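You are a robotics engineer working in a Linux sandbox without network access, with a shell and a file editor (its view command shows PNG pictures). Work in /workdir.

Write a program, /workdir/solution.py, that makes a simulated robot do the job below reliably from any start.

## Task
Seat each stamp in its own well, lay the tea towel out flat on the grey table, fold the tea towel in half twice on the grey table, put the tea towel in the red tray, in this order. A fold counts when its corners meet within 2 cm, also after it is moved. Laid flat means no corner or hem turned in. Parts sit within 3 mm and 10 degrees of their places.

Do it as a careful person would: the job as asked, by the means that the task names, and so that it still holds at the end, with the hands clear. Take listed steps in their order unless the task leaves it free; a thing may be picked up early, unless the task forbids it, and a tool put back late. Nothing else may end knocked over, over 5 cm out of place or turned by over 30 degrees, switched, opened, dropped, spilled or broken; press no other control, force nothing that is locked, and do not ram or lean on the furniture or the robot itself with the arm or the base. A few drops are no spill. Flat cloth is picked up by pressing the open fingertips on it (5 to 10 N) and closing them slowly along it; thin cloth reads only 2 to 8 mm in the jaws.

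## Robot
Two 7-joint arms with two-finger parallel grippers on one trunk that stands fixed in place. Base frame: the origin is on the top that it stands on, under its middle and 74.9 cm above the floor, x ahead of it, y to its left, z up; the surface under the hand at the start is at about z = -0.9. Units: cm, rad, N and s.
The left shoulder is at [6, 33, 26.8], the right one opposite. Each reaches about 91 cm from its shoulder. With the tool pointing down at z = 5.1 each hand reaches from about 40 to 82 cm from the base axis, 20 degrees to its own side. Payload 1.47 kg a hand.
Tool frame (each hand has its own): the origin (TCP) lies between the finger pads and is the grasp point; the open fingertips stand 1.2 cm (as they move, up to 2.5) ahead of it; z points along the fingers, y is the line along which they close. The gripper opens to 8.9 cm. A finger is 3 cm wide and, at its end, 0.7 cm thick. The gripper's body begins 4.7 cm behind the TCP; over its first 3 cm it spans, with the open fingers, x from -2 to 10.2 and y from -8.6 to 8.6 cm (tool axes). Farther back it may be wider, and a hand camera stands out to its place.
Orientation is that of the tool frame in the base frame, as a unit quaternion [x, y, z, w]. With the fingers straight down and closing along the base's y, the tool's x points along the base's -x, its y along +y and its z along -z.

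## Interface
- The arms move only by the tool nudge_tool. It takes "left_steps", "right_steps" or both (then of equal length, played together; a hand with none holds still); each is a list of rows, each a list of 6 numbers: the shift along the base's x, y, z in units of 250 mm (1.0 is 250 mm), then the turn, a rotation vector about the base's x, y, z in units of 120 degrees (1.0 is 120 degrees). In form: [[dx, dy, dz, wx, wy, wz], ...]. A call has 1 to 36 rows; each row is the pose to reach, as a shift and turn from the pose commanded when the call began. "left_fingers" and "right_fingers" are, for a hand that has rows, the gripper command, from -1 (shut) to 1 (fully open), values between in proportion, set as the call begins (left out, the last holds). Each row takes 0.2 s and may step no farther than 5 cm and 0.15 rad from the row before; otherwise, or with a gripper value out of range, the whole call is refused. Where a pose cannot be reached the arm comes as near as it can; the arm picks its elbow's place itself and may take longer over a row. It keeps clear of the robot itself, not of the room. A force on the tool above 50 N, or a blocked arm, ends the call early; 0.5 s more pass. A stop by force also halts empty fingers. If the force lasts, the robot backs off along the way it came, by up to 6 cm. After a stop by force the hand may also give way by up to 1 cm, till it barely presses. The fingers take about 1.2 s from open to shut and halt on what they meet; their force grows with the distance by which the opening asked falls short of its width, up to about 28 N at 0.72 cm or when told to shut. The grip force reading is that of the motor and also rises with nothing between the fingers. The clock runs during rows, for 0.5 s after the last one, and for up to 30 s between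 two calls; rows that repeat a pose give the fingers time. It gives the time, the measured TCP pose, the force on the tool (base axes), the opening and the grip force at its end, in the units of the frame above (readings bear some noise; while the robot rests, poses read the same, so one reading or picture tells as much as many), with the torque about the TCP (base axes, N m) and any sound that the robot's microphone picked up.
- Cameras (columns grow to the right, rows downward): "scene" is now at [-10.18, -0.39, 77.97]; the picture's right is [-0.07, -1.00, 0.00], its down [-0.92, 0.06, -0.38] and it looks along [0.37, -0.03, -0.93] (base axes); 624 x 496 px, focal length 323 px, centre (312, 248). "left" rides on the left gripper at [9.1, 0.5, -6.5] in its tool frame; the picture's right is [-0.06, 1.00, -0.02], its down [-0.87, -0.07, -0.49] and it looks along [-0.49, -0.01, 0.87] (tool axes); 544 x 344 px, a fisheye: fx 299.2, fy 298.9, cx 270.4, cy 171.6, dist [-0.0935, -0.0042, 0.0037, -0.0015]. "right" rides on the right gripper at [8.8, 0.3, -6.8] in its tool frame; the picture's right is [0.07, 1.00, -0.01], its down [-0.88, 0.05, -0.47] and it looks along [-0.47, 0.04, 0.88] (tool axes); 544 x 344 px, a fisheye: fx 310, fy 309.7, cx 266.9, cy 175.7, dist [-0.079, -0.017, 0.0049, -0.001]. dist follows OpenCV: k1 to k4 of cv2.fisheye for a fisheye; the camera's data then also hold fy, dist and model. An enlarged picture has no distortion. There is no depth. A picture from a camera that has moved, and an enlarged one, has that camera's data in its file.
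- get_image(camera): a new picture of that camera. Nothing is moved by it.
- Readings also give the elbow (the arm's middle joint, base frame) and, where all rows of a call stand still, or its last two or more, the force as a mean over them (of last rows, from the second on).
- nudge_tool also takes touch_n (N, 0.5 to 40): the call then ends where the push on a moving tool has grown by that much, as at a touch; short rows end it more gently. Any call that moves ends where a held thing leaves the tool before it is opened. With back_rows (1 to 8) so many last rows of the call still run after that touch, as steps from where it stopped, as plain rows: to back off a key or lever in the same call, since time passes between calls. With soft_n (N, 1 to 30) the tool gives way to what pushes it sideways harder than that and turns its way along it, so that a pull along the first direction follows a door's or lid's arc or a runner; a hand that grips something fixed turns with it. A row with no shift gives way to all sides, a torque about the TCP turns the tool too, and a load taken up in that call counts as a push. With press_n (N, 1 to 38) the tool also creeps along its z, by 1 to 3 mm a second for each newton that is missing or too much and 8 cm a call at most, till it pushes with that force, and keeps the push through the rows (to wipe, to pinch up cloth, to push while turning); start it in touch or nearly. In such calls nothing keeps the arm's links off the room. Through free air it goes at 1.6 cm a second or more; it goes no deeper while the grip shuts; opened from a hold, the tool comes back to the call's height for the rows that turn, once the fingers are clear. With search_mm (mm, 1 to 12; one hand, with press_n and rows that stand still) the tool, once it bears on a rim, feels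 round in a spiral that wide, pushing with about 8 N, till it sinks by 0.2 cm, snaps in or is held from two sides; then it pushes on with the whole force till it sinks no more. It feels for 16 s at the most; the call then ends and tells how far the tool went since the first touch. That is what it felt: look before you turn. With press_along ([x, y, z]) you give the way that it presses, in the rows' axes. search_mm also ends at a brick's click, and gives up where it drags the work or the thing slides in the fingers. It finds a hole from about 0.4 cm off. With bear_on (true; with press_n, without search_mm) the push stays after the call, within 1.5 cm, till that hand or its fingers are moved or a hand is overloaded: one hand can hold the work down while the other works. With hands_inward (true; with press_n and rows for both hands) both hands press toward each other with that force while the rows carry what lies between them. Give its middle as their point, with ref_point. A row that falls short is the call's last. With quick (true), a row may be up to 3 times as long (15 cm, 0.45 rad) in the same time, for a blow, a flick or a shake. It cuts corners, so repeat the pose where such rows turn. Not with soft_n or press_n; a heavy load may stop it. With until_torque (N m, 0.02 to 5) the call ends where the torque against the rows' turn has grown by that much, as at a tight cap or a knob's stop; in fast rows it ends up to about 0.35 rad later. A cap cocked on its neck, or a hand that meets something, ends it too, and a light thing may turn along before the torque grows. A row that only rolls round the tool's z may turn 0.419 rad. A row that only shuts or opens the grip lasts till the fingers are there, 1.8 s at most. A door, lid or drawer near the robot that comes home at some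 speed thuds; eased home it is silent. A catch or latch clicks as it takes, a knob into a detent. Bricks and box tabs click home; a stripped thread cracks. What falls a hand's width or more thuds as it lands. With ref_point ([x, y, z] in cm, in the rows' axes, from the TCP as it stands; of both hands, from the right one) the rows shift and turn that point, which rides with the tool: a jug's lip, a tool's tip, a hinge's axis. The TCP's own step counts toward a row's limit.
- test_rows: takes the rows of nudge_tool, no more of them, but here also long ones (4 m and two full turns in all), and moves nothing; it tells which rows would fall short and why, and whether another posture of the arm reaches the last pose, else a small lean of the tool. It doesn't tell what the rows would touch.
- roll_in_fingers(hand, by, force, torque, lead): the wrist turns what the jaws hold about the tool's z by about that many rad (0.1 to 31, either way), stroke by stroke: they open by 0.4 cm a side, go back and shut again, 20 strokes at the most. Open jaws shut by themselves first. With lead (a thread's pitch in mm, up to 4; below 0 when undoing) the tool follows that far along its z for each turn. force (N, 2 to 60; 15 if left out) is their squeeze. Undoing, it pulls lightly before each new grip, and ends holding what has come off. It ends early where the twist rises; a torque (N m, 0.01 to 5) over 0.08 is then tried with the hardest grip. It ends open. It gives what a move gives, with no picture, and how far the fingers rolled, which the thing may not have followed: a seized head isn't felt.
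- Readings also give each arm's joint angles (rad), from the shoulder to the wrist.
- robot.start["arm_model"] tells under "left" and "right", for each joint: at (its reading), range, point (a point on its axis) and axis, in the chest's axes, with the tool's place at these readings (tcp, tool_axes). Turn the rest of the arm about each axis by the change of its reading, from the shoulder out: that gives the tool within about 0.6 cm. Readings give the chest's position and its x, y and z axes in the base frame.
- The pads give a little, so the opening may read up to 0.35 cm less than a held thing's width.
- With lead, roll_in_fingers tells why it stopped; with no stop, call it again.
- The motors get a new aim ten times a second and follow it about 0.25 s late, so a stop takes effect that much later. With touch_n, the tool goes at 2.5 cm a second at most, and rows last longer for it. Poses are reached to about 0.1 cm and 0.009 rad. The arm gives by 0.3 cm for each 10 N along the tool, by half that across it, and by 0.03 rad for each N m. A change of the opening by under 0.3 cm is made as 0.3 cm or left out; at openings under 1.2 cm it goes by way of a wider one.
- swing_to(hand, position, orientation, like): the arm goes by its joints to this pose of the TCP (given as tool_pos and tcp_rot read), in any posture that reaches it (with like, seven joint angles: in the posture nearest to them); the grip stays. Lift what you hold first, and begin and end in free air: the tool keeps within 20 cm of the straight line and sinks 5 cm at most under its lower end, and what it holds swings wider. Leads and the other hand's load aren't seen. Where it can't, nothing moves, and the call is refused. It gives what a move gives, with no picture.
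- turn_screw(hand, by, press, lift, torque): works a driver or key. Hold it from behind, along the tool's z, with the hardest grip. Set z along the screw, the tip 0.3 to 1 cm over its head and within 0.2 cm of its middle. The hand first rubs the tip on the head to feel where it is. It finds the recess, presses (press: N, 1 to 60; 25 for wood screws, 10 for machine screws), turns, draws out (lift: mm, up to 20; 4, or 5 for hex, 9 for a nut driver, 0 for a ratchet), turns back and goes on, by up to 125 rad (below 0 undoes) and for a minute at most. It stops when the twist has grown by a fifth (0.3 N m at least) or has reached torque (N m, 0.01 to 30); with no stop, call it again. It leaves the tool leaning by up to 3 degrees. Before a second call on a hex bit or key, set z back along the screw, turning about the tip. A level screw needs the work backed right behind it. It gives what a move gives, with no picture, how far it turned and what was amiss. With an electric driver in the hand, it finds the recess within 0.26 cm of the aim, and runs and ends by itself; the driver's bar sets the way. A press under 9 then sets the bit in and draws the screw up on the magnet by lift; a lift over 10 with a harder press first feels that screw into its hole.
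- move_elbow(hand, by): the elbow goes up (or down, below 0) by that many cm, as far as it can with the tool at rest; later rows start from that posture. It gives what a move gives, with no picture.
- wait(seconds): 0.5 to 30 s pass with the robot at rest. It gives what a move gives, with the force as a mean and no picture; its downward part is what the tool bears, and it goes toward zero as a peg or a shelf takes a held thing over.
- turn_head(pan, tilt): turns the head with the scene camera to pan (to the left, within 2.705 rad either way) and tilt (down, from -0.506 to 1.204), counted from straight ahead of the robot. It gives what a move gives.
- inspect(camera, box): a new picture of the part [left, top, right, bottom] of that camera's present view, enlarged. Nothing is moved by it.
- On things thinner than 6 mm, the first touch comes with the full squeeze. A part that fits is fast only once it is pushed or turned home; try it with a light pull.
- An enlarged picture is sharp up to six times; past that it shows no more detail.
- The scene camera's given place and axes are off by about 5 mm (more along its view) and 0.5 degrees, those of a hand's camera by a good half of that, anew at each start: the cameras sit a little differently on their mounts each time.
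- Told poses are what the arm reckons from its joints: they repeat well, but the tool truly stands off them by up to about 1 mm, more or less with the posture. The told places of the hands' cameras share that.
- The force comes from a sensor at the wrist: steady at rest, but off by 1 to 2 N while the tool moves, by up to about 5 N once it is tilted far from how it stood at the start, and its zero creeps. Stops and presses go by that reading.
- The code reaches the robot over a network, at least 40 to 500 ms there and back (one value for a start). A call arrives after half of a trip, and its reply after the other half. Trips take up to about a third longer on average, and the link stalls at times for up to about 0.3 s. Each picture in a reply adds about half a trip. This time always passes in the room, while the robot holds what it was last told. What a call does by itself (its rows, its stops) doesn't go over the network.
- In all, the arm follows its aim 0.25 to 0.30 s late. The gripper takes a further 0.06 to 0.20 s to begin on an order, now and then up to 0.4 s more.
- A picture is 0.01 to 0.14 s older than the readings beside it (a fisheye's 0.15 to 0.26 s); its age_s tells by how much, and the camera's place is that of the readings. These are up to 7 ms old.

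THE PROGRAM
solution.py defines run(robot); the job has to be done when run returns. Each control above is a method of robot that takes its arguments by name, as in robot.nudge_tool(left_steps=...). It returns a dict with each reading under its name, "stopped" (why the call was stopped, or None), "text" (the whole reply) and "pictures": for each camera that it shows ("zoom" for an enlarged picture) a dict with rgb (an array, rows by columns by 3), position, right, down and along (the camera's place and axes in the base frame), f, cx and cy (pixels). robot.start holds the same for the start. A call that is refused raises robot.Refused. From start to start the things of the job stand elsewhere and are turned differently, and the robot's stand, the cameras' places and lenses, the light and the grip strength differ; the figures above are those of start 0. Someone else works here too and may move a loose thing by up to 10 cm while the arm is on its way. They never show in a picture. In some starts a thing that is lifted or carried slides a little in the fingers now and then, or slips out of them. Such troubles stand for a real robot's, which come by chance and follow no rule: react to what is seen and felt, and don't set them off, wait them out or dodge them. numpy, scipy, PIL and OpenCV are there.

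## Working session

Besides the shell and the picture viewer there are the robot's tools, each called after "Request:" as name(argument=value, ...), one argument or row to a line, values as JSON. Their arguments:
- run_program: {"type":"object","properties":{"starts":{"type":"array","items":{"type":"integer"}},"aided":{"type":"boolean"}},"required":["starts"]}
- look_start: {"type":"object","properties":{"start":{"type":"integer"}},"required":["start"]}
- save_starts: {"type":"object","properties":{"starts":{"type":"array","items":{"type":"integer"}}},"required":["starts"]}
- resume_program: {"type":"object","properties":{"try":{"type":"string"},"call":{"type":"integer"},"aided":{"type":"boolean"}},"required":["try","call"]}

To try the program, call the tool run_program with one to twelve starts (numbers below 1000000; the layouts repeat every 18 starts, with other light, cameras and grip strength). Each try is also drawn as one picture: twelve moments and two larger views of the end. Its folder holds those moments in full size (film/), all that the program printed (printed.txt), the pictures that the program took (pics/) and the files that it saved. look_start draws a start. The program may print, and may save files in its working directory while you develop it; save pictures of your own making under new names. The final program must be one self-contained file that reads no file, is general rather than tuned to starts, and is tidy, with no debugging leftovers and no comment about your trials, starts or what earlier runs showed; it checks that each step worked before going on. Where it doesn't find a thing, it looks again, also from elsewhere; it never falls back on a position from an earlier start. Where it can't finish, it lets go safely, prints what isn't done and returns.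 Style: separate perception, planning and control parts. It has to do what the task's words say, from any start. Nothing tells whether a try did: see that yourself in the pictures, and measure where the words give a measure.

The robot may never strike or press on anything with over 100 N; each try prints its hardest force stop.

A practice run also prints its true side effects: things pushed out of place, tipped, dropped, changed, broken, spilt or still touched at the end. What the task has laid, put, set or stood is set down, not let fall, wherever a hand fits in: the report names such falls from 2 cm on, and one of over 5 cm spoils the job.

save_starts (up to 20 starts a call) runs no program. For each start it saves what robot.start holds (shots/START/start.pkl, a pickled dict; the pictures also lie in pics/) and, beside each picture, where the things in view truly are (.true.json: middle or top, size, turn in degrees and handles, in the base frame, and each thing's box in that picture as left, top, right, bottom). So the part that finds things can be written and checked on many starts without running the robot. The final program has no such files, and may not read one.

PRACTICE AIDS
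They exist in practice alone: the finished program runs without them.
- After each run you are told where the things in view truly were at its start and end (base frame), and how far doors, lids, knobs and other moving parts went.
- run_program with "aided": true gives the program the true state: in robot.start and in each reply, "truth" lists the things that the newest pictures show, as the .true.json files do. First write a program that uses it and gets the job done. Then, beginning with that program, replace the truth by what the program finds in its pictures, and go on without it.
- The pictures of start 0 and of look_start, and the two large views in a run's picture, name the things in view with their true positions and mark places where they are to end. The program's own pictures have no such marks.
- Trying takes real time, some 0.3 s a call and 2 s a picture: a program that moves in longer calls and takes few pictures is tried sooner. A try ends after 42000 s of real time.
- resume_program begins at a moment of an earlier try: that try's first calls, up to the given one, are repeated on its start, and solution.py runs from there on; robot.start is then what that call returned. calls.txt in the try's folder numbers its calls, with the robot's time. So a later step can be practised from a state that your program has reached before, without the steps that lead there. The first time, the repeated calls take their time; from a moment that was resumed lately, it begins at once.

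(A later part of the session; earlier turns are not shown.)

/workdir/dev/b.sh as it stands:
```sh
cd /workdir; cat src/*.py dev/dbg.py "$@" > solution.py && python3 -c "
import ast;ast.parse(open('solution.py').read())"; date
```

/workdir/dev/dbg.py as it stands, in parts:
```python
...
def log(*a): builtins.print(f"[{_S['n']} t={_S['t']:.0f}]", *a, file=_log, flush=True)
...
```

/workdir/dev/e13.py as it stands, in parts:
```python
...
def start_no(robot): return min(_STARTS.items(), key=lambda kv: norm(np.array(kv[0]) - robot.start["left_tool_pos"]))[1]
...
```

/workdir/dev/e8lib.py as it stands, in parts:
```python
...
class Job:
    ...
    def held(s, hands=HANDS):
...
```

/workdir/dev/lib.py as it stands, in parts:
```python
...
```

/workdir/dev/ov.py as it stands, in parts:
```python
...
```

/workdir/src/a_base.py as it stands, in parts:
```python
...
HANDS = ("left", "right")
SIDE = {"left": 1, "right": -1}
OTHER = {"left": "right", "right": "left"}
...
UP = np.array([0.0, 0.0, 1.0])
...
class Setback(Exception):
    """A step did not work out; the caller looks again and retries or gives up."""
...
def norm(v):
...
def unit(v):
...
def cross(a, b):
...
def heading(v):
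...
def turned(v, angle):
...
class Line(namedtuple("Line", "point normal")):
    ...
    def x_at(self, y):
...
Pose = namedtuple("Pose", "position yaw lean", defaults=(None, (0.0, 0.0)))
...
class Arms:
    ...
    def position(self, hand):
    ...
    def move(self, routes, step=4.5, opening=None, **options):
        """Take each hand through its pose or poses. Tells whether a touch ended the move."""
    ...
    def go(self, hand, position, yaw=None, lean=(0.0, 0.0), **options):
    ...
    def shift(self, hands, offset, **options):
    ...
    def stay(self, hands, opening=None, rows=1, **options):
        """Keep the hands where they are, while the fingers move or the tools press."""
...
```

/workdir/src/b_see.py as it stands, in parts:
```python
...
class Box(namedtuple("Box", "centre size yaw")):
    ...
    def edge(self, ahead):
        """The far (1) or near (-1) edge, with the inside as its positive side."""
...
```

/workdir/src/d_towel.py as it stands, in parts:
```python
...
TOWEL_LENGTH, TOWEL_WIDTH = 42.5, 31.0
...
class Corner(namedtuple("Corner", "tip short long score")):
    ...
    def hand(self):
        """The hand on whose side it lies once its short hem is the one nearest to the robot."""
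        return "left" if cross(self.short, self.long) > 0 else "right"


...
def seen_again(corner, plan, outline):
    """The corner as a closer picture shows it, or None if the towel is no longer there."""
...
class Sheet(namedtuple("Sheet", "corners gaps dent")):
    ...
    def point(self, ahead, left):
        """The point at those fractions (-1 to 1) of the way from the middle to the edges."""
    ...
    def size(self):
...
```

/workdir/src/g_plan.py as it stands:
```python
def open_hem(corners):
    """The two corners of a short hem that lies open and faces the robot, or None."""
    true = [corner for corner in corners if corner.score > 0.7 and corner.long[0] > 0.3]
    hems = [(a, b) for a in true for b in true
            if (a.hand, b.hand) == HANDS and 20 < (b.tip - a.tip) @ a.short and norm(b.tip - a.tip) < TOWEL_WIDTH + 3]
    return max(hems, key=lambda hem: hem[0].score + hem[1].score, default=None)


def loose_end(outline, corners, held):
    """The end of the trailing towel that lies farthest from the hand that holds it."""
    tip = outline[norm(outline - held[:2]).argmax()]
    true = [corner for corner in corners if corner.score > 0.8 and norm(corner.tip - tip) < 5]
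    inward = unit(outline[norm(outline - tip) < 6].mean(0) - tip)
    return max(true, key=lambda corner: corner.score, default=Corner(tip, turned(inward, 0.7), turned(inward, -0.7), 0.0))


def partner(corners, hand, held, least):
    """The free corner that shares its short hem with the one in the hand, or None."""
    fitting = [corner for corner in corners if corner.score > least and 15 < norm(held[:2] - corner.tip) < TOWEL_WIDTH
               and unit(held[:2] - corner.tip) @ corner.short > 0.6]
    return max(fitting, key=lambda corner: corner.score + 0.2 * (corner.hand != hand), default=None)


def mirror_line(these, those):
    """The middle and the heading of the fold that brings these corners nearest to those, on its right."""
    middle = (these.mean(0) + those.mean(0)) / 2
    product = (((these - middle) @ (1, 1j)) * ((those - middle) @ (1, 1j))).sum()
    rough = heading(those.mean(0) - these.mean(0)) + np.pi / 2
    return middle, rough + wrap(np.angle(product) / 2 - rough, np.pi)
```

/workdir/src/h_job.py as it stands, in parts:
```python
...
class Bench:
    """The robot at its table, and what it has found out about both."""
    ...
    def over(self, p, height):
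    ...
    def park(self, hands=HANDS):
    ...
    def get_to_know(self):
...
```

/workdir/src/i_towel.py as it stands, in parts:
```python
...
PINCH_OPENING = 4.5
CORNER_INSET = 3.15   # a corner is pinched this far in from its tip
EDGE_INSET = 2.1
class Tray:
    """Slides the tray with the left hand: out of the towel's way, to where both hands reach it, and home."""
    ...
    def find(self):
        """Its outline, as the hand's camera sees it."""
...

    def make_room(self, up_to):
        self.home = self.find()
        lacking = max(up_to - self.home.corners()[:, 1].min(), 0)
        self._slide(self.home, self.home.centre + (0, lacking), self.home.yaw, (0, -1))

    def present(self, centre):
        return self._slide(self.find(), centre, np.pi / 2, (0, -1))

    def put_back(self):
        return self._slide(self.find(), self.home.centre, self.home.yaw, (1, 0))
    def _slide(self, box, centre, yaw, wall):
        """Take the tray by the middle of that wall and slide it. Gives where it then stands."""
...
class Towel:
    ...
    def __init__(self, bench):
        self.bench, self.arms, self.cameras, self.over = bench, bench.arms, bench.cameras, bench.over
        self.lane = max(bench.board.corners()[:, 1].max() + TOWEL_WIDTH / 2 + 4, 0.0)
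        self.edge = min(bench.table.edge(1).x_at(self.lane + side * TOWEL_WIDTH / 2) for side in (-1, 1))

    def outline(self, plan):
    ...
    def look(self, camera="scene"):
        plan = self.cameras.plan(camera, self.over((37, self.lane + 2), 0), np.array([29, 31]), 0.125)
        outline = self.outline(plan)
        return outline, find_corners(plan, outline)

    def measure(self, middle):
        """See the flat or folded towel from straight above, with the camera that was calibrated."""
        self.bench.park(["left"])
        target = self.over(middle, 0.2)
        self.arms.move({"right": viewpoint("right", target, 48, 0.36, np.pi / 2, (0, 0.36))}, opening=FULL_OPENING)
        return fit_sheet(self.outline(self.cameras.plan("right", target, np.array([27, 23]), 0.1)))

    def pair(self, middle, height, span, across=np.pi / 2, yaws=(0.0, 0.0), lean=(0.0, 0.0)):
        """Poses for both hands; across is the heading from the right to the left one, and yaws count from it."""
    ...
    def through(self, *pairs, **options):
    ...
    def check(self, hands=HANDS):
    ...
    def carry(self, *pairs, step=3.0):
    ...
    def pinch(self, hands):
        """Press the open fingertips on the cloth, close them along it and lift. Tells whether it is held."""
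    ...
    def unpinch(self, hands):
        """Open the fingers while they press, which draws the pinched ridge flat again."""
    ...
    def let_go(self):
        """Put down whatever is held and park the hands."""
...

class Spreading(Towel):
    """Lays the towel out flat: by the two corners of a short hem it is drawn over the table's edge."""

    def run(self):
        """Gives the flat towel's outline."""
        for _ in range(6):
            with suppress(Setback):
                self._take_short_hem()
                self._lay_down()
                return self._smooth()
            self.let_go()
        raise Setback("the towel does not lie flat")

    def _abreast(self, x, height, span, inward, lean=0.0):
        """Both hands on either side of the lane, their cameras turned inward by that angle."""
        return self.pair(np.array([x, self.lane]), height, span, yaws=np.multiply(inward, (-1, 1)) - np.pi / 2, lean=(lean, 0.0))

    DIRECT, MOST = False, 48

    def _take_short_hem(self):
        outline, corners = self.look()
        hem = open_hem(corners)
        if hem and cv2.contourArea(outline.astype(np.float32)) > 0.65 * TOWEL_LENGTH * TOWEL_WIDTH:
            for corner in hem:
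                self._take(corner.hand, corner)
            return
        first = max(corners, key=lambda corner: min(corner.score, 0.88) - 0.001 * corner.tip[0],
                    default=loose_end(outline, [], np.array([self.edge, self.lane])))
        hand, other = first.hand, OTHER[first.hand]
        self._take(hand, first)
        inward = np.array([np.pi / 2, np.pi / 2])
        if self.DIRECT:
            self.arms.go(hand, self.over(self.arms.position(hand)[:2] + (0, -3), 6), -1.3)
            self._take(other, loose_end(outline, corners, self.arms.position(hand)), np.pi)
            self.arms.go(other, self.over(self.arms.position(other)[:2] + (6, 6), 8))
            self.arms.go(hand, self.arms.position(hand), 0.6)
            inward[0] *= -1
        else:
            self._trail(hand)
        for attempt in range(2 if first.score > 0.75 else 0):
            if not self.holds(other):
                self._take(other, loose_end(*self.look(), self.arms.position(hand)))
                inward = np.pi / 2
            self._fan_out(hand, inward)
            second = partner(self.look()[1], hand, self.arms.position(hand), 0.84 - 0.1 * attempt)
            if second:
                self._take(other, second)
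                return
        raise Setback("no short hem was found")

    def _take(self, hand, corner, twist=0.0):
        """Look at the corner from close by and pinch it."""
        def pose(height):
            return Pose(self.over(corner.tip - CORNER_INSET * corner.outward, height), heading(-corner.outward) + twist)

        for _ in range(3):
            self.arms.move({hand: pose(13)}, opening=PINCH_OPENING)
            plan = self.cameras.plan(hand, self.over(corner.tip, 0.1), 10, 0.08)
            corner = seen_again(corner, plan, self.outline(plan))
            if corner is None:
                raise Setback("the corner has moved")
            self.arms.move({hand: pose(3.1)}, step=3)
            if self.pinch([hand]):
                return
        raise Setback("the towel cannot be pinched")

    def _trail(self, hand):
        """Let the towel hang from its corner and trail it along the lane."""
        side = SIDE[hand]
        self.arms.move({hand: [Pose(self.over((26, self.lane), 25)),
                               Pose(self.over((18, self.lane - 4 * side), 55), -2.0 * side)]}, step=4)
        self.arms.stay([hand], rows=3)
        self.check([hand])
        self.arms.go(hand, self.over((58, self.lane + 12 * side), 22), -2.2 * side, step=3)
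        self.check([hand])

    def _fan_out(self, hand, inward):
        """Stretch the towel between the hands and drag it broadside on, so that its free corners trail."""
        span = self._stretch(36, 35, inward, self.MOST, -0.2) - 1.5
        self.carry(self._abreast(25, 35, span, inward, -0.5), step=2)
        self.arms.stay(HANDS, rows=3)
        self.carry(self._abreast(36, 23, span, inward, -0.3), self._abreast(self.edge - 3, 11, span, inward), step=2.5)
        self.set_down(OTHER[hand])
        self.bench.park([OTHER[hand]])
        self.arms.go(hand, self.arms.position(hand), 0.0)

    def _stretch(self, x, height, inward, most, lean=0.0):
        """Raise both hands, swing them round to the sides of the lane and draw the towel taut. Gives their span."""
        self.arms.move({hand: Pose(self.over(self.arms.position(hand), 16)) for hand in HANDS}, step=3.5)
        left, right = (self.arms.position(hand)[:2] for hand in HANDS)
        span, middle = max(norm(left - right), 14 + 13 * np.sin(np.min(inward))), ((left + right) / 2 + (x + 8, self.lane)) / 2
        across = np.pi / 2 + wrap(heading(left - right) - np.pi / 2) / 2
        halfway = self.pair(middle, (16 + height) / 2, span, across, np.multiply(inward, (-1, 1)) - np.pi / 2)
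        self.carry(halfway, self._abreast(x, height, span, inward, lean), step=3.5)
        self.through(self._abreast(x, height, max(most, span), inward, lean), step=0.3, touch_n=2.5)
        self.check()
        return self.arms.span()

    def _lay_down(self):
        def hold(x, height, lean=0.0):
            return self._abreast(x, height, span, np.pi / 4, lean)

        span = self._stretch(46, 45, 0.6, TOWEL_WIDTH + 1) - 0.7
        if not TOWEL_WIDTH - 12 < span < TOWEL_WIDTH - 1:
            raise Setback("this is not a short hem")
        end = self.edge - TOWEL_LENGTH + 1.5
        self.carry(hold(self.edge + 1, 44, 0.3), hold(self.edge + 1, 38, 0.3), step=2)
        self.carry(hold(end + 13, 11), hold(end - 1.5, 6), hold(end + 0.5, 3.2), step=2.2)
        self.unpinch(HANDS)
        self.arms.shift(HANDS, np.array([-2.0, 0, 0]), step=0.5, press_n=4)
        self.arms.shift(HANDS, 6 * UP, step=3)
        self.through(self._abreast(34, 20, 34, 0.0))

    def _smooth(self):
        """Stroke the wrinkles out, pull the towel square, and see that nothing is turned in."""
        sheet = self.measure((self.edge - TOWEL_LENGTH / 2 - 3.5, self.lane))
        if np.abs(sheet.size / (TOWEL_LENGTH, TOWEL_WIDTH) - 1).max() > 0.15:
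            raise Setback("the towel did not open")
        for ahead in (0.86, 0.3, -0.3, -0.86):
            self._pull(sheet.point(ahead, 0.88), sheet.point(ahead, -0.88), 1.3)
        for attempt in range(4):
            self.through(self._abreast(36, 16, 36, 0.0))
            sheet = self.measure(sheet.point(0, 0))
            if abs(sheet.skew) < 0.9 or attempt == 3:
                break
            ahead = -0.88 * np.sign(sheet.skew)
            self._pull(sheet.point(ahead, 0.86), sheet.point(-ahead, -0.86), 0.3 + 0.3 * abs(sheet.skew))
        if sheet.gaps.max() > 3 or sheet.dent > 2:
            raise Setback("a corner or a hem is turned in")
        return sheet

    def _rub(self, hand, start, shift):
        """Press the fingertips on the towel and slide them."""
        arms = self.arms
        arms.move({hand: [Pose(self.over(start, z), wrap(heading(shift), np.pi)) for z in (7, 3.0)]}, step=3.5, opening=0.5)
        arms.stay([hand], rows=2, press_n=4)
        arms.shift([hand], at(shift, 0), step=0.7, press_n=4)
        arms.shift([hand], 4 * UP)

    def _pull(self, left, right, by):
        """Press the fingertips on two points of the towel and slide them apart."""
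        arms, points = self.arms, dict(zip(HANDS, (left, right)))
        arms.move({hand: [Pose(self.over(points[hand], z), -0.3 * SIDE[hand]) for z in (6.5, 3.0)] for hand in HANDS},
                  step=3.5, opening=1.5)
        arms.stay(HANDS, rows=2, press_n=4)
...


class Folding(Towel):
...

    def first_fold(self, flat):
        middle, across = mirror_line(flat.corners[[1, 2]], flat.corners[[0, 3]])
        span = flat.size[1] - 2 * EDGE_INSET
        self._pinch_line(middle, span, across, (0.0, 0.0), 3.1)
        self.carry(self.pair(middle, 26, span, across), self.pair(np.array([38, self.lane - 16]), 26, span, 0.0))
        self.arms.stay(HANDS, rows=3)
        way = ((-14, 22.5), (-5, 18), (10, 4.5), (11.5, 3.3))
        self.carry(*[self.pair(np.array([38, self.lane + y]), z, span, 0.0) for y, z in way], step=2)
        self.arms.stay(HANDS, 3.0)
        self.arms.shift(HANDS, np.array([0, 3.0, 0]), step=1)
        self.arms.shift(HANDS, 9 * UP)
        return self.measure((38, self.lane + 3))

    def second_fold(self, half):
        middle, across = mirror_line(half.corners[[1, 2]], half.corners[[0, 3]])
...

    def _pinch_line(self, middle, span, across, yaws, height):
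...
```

```bash
cd /workdir && python3 dev/ov.py 23 1,5,9,11 'scene look' 4 480 0,1 && grep -h "TRUE\|SPAN" runs/023_start{5,9,11}/log.txt | cut -c1-220 | head -20
```

```text
8
[34 t=44]   TRUE  [[17.9, -12.1, -0.9], [33.5, -11.4, -0.8], [42.2, 0.8, -0.9], [24.5, -0.9, -0.7]] 0.26 6.5 d01 d32 d03 d12 d02 d13 [15.6, 17.8, 13.0, 15.0, 27.5, 13.8]
[61 t=90] SPAN 47.1
[74 t=113]   TRUE  [[52.6, -22.8, 8.6], [38.0, 3.9, -0.6], [43.3, 12.8, -0.8], [45.2, -7.8, -0.8]] 0.39 9.3 d01 d32 d03 d12 d02 d13 [31.8, 20.7, 19.2, 10.4, 38.0, 13.7]
[76 t=114]   TRUE  [[52.6, -22.8, 8.6], [38.0, 3.9, -0.6], [43.3, 12.8, -0.8], [45.2, -7.8, -0.8]] 0.39 9.3 d01 d32 d03 d12 d02 d13 [31.8, 20.7, 19.2, 10.4, 38.0, 13.7]
[90 t=140] SPAN 47.0
[104 t=165]   TRUE  [[52.7, -22.7, 8.6], [45.5, 9.4, -0.8], [51.3, 14.5, 1.0], [39.1, -13.2, -0.8]] 0.46 9.3 d01 d32 d03 d12 d02 d13 [34.2, 30.3, 19.1, 7.9, 38.0, 23.5]
[34 t=55]   TRUE  [[27.7, 0.5, -0.3], [43.6, 2.3, -0.3], [49.1, 14.1, -0.3], [34.0, 6.7, 1.8]] 0.21 5.6 d01 d32 d03 d12 d02 d13 [16.0, 16.9, 9.1, 13.0, 25.4, 10.8]
[61 t=114] SPAN 44.4
[74 t=140]   TRUE  [[53.5, -21.5, 10.3], [37.0, 4.6, 1.0], [50.0, 14.7, 1.2], [45.1, -4.1, -0.1]] 0.4 10.3 d01 d32 d03 d12 d02 d13 [32.2, 19.5, 21.9, 16.5, 37.5, 11.9]
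[76 t=143]   TRUE  [[53.5, -21.5, 10.3], [37.0, 4.6, 1.0], [50.0, 14.7, 1.2], [45.1, -4.1, -0.1]] 0.4 10.3 d01 d32 d03 d12 d02 d13 [32.2, 19.5, 21.9, 16.5, 37.5, 11.9]
[89 t=173] SPAN 44.6
[103 t=202]   TRUE  [[53.7, -21.5, 10.4], [49.3, 10.8, 0.0], [46.5, 11.6, -0.3], [47.3, -3.1, -0.3]] 0.29 10.4 d01 d32 d03 d12 d02 d13 [34.2, 14.7, 22.2, 2.9, 35.5, 14.0]
[116 t=229] SPAN 26.0
[128 t=258]   TRUE  [[14.7, -15.0, 0.9], [55.5, -10.4, -0.3], [54.6, 20.2, -0.3], [13.5, 15.3, 0.4]] 0.93 1.1 d01 d32 d03 d12 d02 d13 [41.1, 41.4, 30.3, 30.6, 53.2, 49.2]
[149 t=299]   TRUE  [[14.1, -14.0, 0.2], [55.8, -10.6, -0.3], [54.2, 20.1, -0.3], [12.6, 16.6, -0.3]] 0.94 0.7 d01 d32 d03 d12 d02 d13 [41.8, 41.7, 30.6, 30.7, 52.6, 51.0]
[157 t=316]   TRUE in [[14.1, -14.0, 0.2], [55.9, -10.2, -0.3], [50.9, 14.7, -0.3], [12.6, 16.6, -0.3]] 0.88 4.0 d01 d32 d03 d12 d02 d13 [42.0, 38.3, 30.6, 25.4, 46.7, 50.9]
[163 t=325]   TRUE out [[17.6, -9.3, 0.2], [59.1, -6.8, -0.3], [58.5, 24.1, -0.3], [16.2, 20.9, -0.3]] 0.94 0.7 d01 d32 d03 d12 d02 d13 [41.6, 42.4, 30.2, 30.9, 52.8, 51.1]
[169 t=336]   TRUE  [[17.6, -9.3, 0.2], [59.1, -6.8, -0.3], [58.5, 24.1, -0.3], [16.2, 20.9, -0.3]] 0.94 0.7 d01 d32 d03 d12 d02 d13 [41.6, 42.4, 30.2, 30.9, 52.8, 51.1]
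[178 t=357]   TRUE  [[17.6, -9.2, 0.2], [60.6, -7.2, -0.8], [57.6, 23.7, -0.3], [15.3, 21.5, -0.3]] 0.96 0.5 d01 d32 d03 d12 d02 d13 [43.1, 42.4, 30.8, 31.0, 51.8, 53.6]
[198 t=403]   TRUE  [[22.4, -5.8, -0.3], [23.8, -10.1, -0.3], [55.0, -6.9, -0.3], [53.4, -5.5, -0.3]] 0.51 1.5 d01 d32 d03 d12 d02 d13 [4.5, 2.1, 31.0, 31.4, 32.6, 30.0]
```

View /workdir/out/m.png

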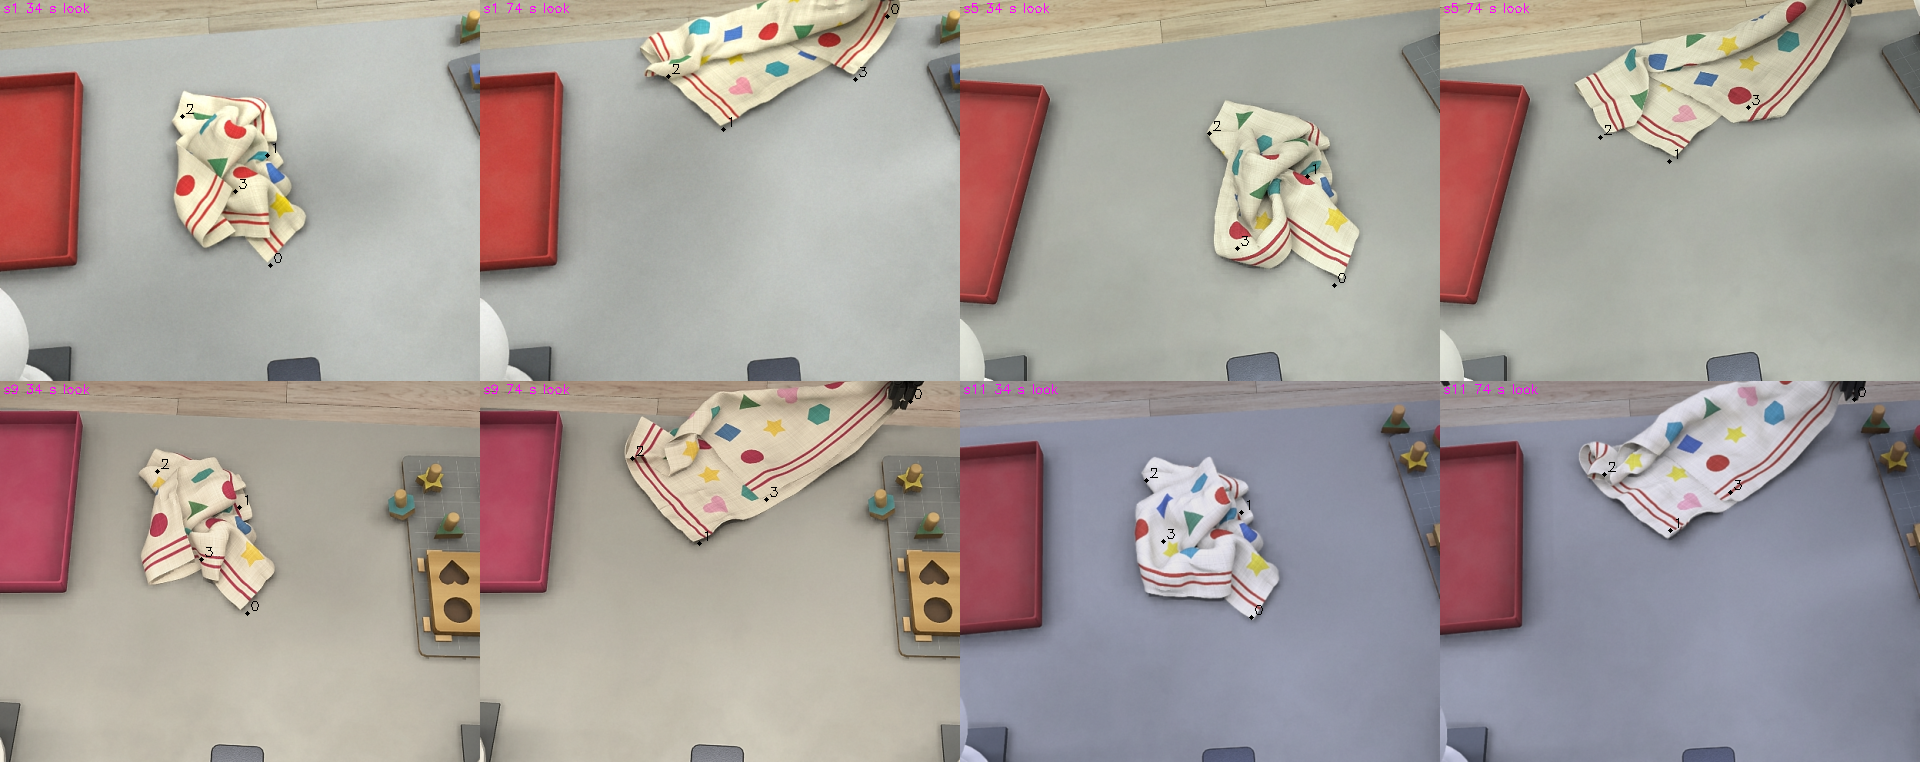

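```bash
cd /workdir && python3 - <<'E'
import re
p='src/i_towel.py'; s=open(p).read()
a=s.index('    def make_room('); b=s.index('    def present(')
s=s[:a]+'''    def make_room(self, up_to):
        """Slide it to the left, in line with the table, so that its right wall stands at that y."""
        table, home = self.bench.table, self.find()
        self.home = home
        if home.corners()[:, 1].min() < up_to - 1:
            y = min(up_to + home.size[1] / 2, table.point(0.5, 1)[1] - 4 - home.size[1] / 2)
            self._slide(home, np.array([home.centre[0], y]), table.yaw, (0, -1))

'''+s[b:]
s=s.replace('''        self.lane = max(bench.board.corners()[:, 1].max() + TOWEL_WIDTH / 2 + 4, 0.0)
        self.edge = min(bench.table.edge(1).x_at(self.lane + side * TOWEL_WIDTH / 2) for side in (-1, 1))
''','''        self.lane = max(bench.board.corners()[:, 1].max() + TOWEL_LENGTH / 2 + 3.5, 0.0)
        self.edge = bench.table.edge(1).x_at(self.lane)
''')
s=s.replace("np.array([29, 31]), 0.125)","np.array([29, 33]), 0.125)")
s=s.replace('48, 0.36, np.pi / 2, (0, 0.36))}','48, 0.36, 0.0, (0.36, 0))}').replace("np.array([27, 23]), 0.1)","np.array([22, 28]), 0.1)")
a=s.index('class Spreading('); b=s.index('    def _rub(')
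s=s[:a]+'''class Spreading(Towel):
    """Lays the towel out flat: by the two corners of a long hem it is drawn over the table's edge."""

    def run(self):
        """Gives the flat towel's outline."""
        for attempt in range(6):
            with suppress(Setback):
                self._take_long_hem(attempt)
                self._lay_down()
                return self._smooth()
            self.let_go()
        raise Setback("the towel does not lie flat")

    def _abreast(self, x, height, span, yaws=(0.0, 0.0), lean=0.0, aside=0.0):
        """The hands on either side of the lane, in line with the table's edge."""
        yaw = self.bench.table.yaw
        middle = (self.edge, self.lane) + turned((x - self.edge, aside), yaw) + (0, 20 * yaw)
        return self.pair(middle, height, span, np.pi / 2 + yaw, np.subtract(yaws, np.pi / 2), (lean, 0.0))

    def _take_long_hem(self, earlier_tries):
        outline, corners = self.look()
        hem = open_hem(corners)
        if hem:
            for corner in hem:
                self._take(corner.hand, corner)
            return
        first = max(corners, key=lambda corner: min(corner.score, 0.88) - 0.001 * corner.tip[0],
                    default=loose_end(outline, [], np.array([self.edge, self.lane])))
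        hand, other = first.hand, OTHER[first.hand]
        self._take(hand, first)
        self._trail(hand, hang=earlier_tries > 0 or first.score < 0.75)
        for attempt in range(2 if first.score > 0.75 else 0):
            self._take(other, loose_end(*self.look(), self.arms.position(hand)), np.pi)
            self._fan_out(hand)
            second = partner(self.look()[1], hand, self.arms.position(hand), 0.8 - 0.1 * attempt)
            if second:
                self._take(other, second)
                return
        raise Setback("no long hem was found")

    def _take(self, hand, corner, twist=0.0):
        """Look at the corner from close by and pinch it."""
        def pose(height):
            return Pose(self.over(corner.tip - CORNER_INSET * corner.outward, height), heading(-corner.outward) + twist)

        for _ in range(3):
            self.arms.move({hand: pose(13)}, opening=PINCH_OPENING)
            plan = self.cameras.plan(hand, self.over(corner.tip, 0.1), 10, 0.08)
            corner = seen_again(corner, plan, self.outline(plan))
            if corner is None:
                raise Setback("the corner has moved")
            self.arms.move({hand: pose(3.1)}, step=3)
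            if self.pinch([hand]):
                return
        raise Setback("the towel cannot be pinched")

    def _trail(self, hand, hang):
        """Drag the towel by its corner to the hand's own side, if need be after letting it hang out."""
        side = SIDE[hand]
        if hang:
            way = [(self.arms.position(hand), 25, None), ((44, self.lane - 14 * side), 52, -1.0 * side),
                   ((40, self.lane - 2 * side), 36, -1.2 * side), ((32, self.lane + 26 * side), 12, -1.2 * side)]
        else:
            way = [((21, self.lane + 10 * side), 7, -0.6 * side), ((31, self.lane + 23 * side), 9, -1.3 * side)]
        self.arms.move({hand: [Pose(self.over(place, height), yaw) for place, height, yaw in way]}, step=3)
        self.check([hand])

    def _fan_out(self, hand):
        """Stretch the towel between the hands and drag it broadside on, so that its free corners trail."""
        def hold(x, height, lean=0.0):
            return self._abreast(x, height, span, yaws, lean, 2 + 3 * SIDE[hand])

        other, yaws = OTHER[hand], np.full(2, -SIDE[hand] * np.pi / 2)
        span = self._stretch(36, 32, yaws, 47, -0.2) - 1.5
        self.carry(hold(26, 32, -0.4), step=2)
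        self.arms.stay(HANDS, rows=3)
        self.carry(hold(33, 23, -0.3), hold(self.edge - 5, 9), step=2.5)
        self.arms.go(other, self.over(self.arms.position(other), 4.5))
        self.arms.stay([other], 6.0)
        self.arms.shift([other], 10 * UP, step=3)
        self.bench.park([other])

    def _stretch(self, x, height, yaws, most, lean=0.0):
        """Raise both hands, swing them round to the sides of the lane and draw the towel taut. Gives their span."""
        self.arms.move({hand: Pose(self.over(self.arms.position(hand), 16)) for hand in HANDS}, step=3.5)
        span = max(self.arms.span(), 24)
        self.carry(self._abreast(x, height, span, yaws, lean), step=3.5)
        self.through(self._abreast(x, height, max(most, span), yaws, lean), step=0.3, touch_n=2.5)
        self.check()
        return self.arms.span()

    def _lay_down(self):
        def hold(x, height, lean=0.0):
            return self._abreast(x, height, span, yaws, lean)

        yaws = (-np.pi / 4, np.pi / 4)
        span = self._stretch(48, 37, yaws, TOWEL_LENGTH + 1) - 0.7
        if not TOWEL_LENGTH - 12 < span < TOWEL_LENGTH - 0.5:
            raise Setback("this is not a long hem")
        end = self.edge - TOWEL_WIDTH - 2
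        self.carry(hold(self.edge + 3, 36, 0.3), hold(self.edge + 3, 19, 0.3), step=2)
        self.carry(hold(self.edge - 12, 10), hold(end - 1.5, 6), hold(end + 0.5, 3.2), step=2.2)
        self.unpinch(HANDS)
        self.arms.shift(HANDS, np.array([-1.5, 0, 0]), step=0.5, press_n=4)
        self.arms.shift(HANDS, 6 * UP, step=3)
        self.through(self._abreast(38, 20, 44))

    def _smooth(self):
        """Stroke the wrinkles out, pull the towel square, and see that nothing is turned in."""
        sheet = self.measure((self.edge - TOWEL_WIDTH / 2 - 5, self.lane))
        if np.abs(sheet.size / (TOWEL_WIDTH, TOWEL_LENGTH) - 1).max() > 0.2:
            raise Setback("the towel did not open")
        for ahead in (0.82, 0.0, -0.82):
            self._pull(sheet.point(ahead, 0.9), sheet.point(ahead, -0.9), 1.3)
        for attempt in range(4):
            self.through(self._abreast(38, 16, 44))
            sheet = self.measure(sheet.point(0, 0))
            if abs(sheet.skew) < 0.9 or attempt == 3:
                break
            ahead = -0.86 * np.sign(sheet.skew)
            self._pull(sheet.point(ahead, 0.88), sheet.point(-ahead, -0.88), 0.6 + 0.3 * abs(sheet.skew))
        if sheet.gaps.max() > 3 or sheet.dent > 2:
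            raise Setback("a corner or a hem is turned in")
        return sheet

'''+s[b:]
a=s.index('    def _rub('); b=s.index('    def _pull(')
s=s[:a]+s[b:]
a=s.index('    def first_fold('); b=s.index('    def second_fold(')
s=s[:a]+'''    def first_fold(self, flat):
        middle, across = mirror_line(flat.corners[[0, 1]], flat.corners[[3, 2]])
        span = flat.size[0] - 2 * EDGE_INSET
        self._pinch_line(middle, span, across, (0.0, 0.0), 3.1)
        self.carry(self.pair(middle, 26, span, across), self.pair(np.array([38, self.lane - 16]), 26, span, 0.0))
        self.arms.stay(HANDS, rows=3)
        way = ((-14, 22.5), (-5, 18), (10, 4.5), (11.5, 3.3))
        self.carry(*[self.pair(np.array([38, self.lane + y]), z, span, 0.0) for y, z in way], step=2)
        self.arms.stay(HANDS, 3.0)
        self.arms.shift(HANDS, np.array([0, 3.0, 0]), step=1)
        self.arms.shift(HANDS, 9 * UP)
        return self.measure((38, self.lane + 3))

'''+s[b:]
open(p,'w').write(s)

p='src/d_towel.py'; s=open(p).read()
s=s.replace('''once its short hem is the one nearest to the robot."""
        return "left" if cross(self.short, self.long) > 0 else "right"''','''once its long hem is the one nearest to the robot."""
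        return "left" if cross(self.short, self.long) < 0 else "right"''')
open(p,'w').write(s)
p='src/g_plan.py'; s=open(p).read()
a=s.index('def open_hem'); b=s.index('def loose_end')
s=s[:a]+'''def open_hem(corners):
    """The two corners of a long hem that lies open and faces the robot, or None."""
    true = [corner for corner in corners if corner.score > 0.75 and corner.short[0] > 0.3]
    hems = [(a, b) for a in true for b in true if (a.hand, b.hand) == HANDS and norm(b.tip - a.tip) < TOWEL_LENGTH + 3
            and min((b.tip - a.tip) @ a.long, (a.tip - b.tip) @ b.long) > 27]
    return max(hems, key=lambda hem: hem[0].score + hem[1].score, default=None)


'''+s[b:]
a=s.index('def partner'); b=s.index('def mirror_line')
s=s[:a]+'''def partner(corners, hand, held, least):
    """The free corner that shares its long hem with the one in the hand, or None."""
    fitting = [corner for corner in corners if corner.score > least and 20 < norm(held[:2] - corner.tip) < TOWEL_LENGTH
               and unit(held[:2] - corner.tip) @ corner.long > 0.6]
    return max(fitting, key=lambda corner: corner.score + 0.2 * (corner.hand != hand), default=None)


'''+s[b:]
open(p,'w').write(s)
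E
cat > dev/e15.py <<'E'
def run(robot):
    try: run2(robot)
    except Exception as e: log("END", repr(e), traceback.format_exc()[-600:] if not isinstance(e, Setback) else "")
def run2(robot):
    k = start_no(robot)
    b = Bench(robot); b.get_to_know(); sp = Spreading(b); tray = Tray(b); a = b.arms; log("start", k, "lane", sp.lane, sp.edge, b.table.yaw)
    tray.make_room(sp.lane + 28)
    sp._take_long_hem(0); sp._lay_down(); sheet = sp._smooth(); log("FLAT")
E
sh dev/b.sh dev/e13.py dev/e15.py
```

```text
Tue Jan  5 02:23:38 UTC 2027
```

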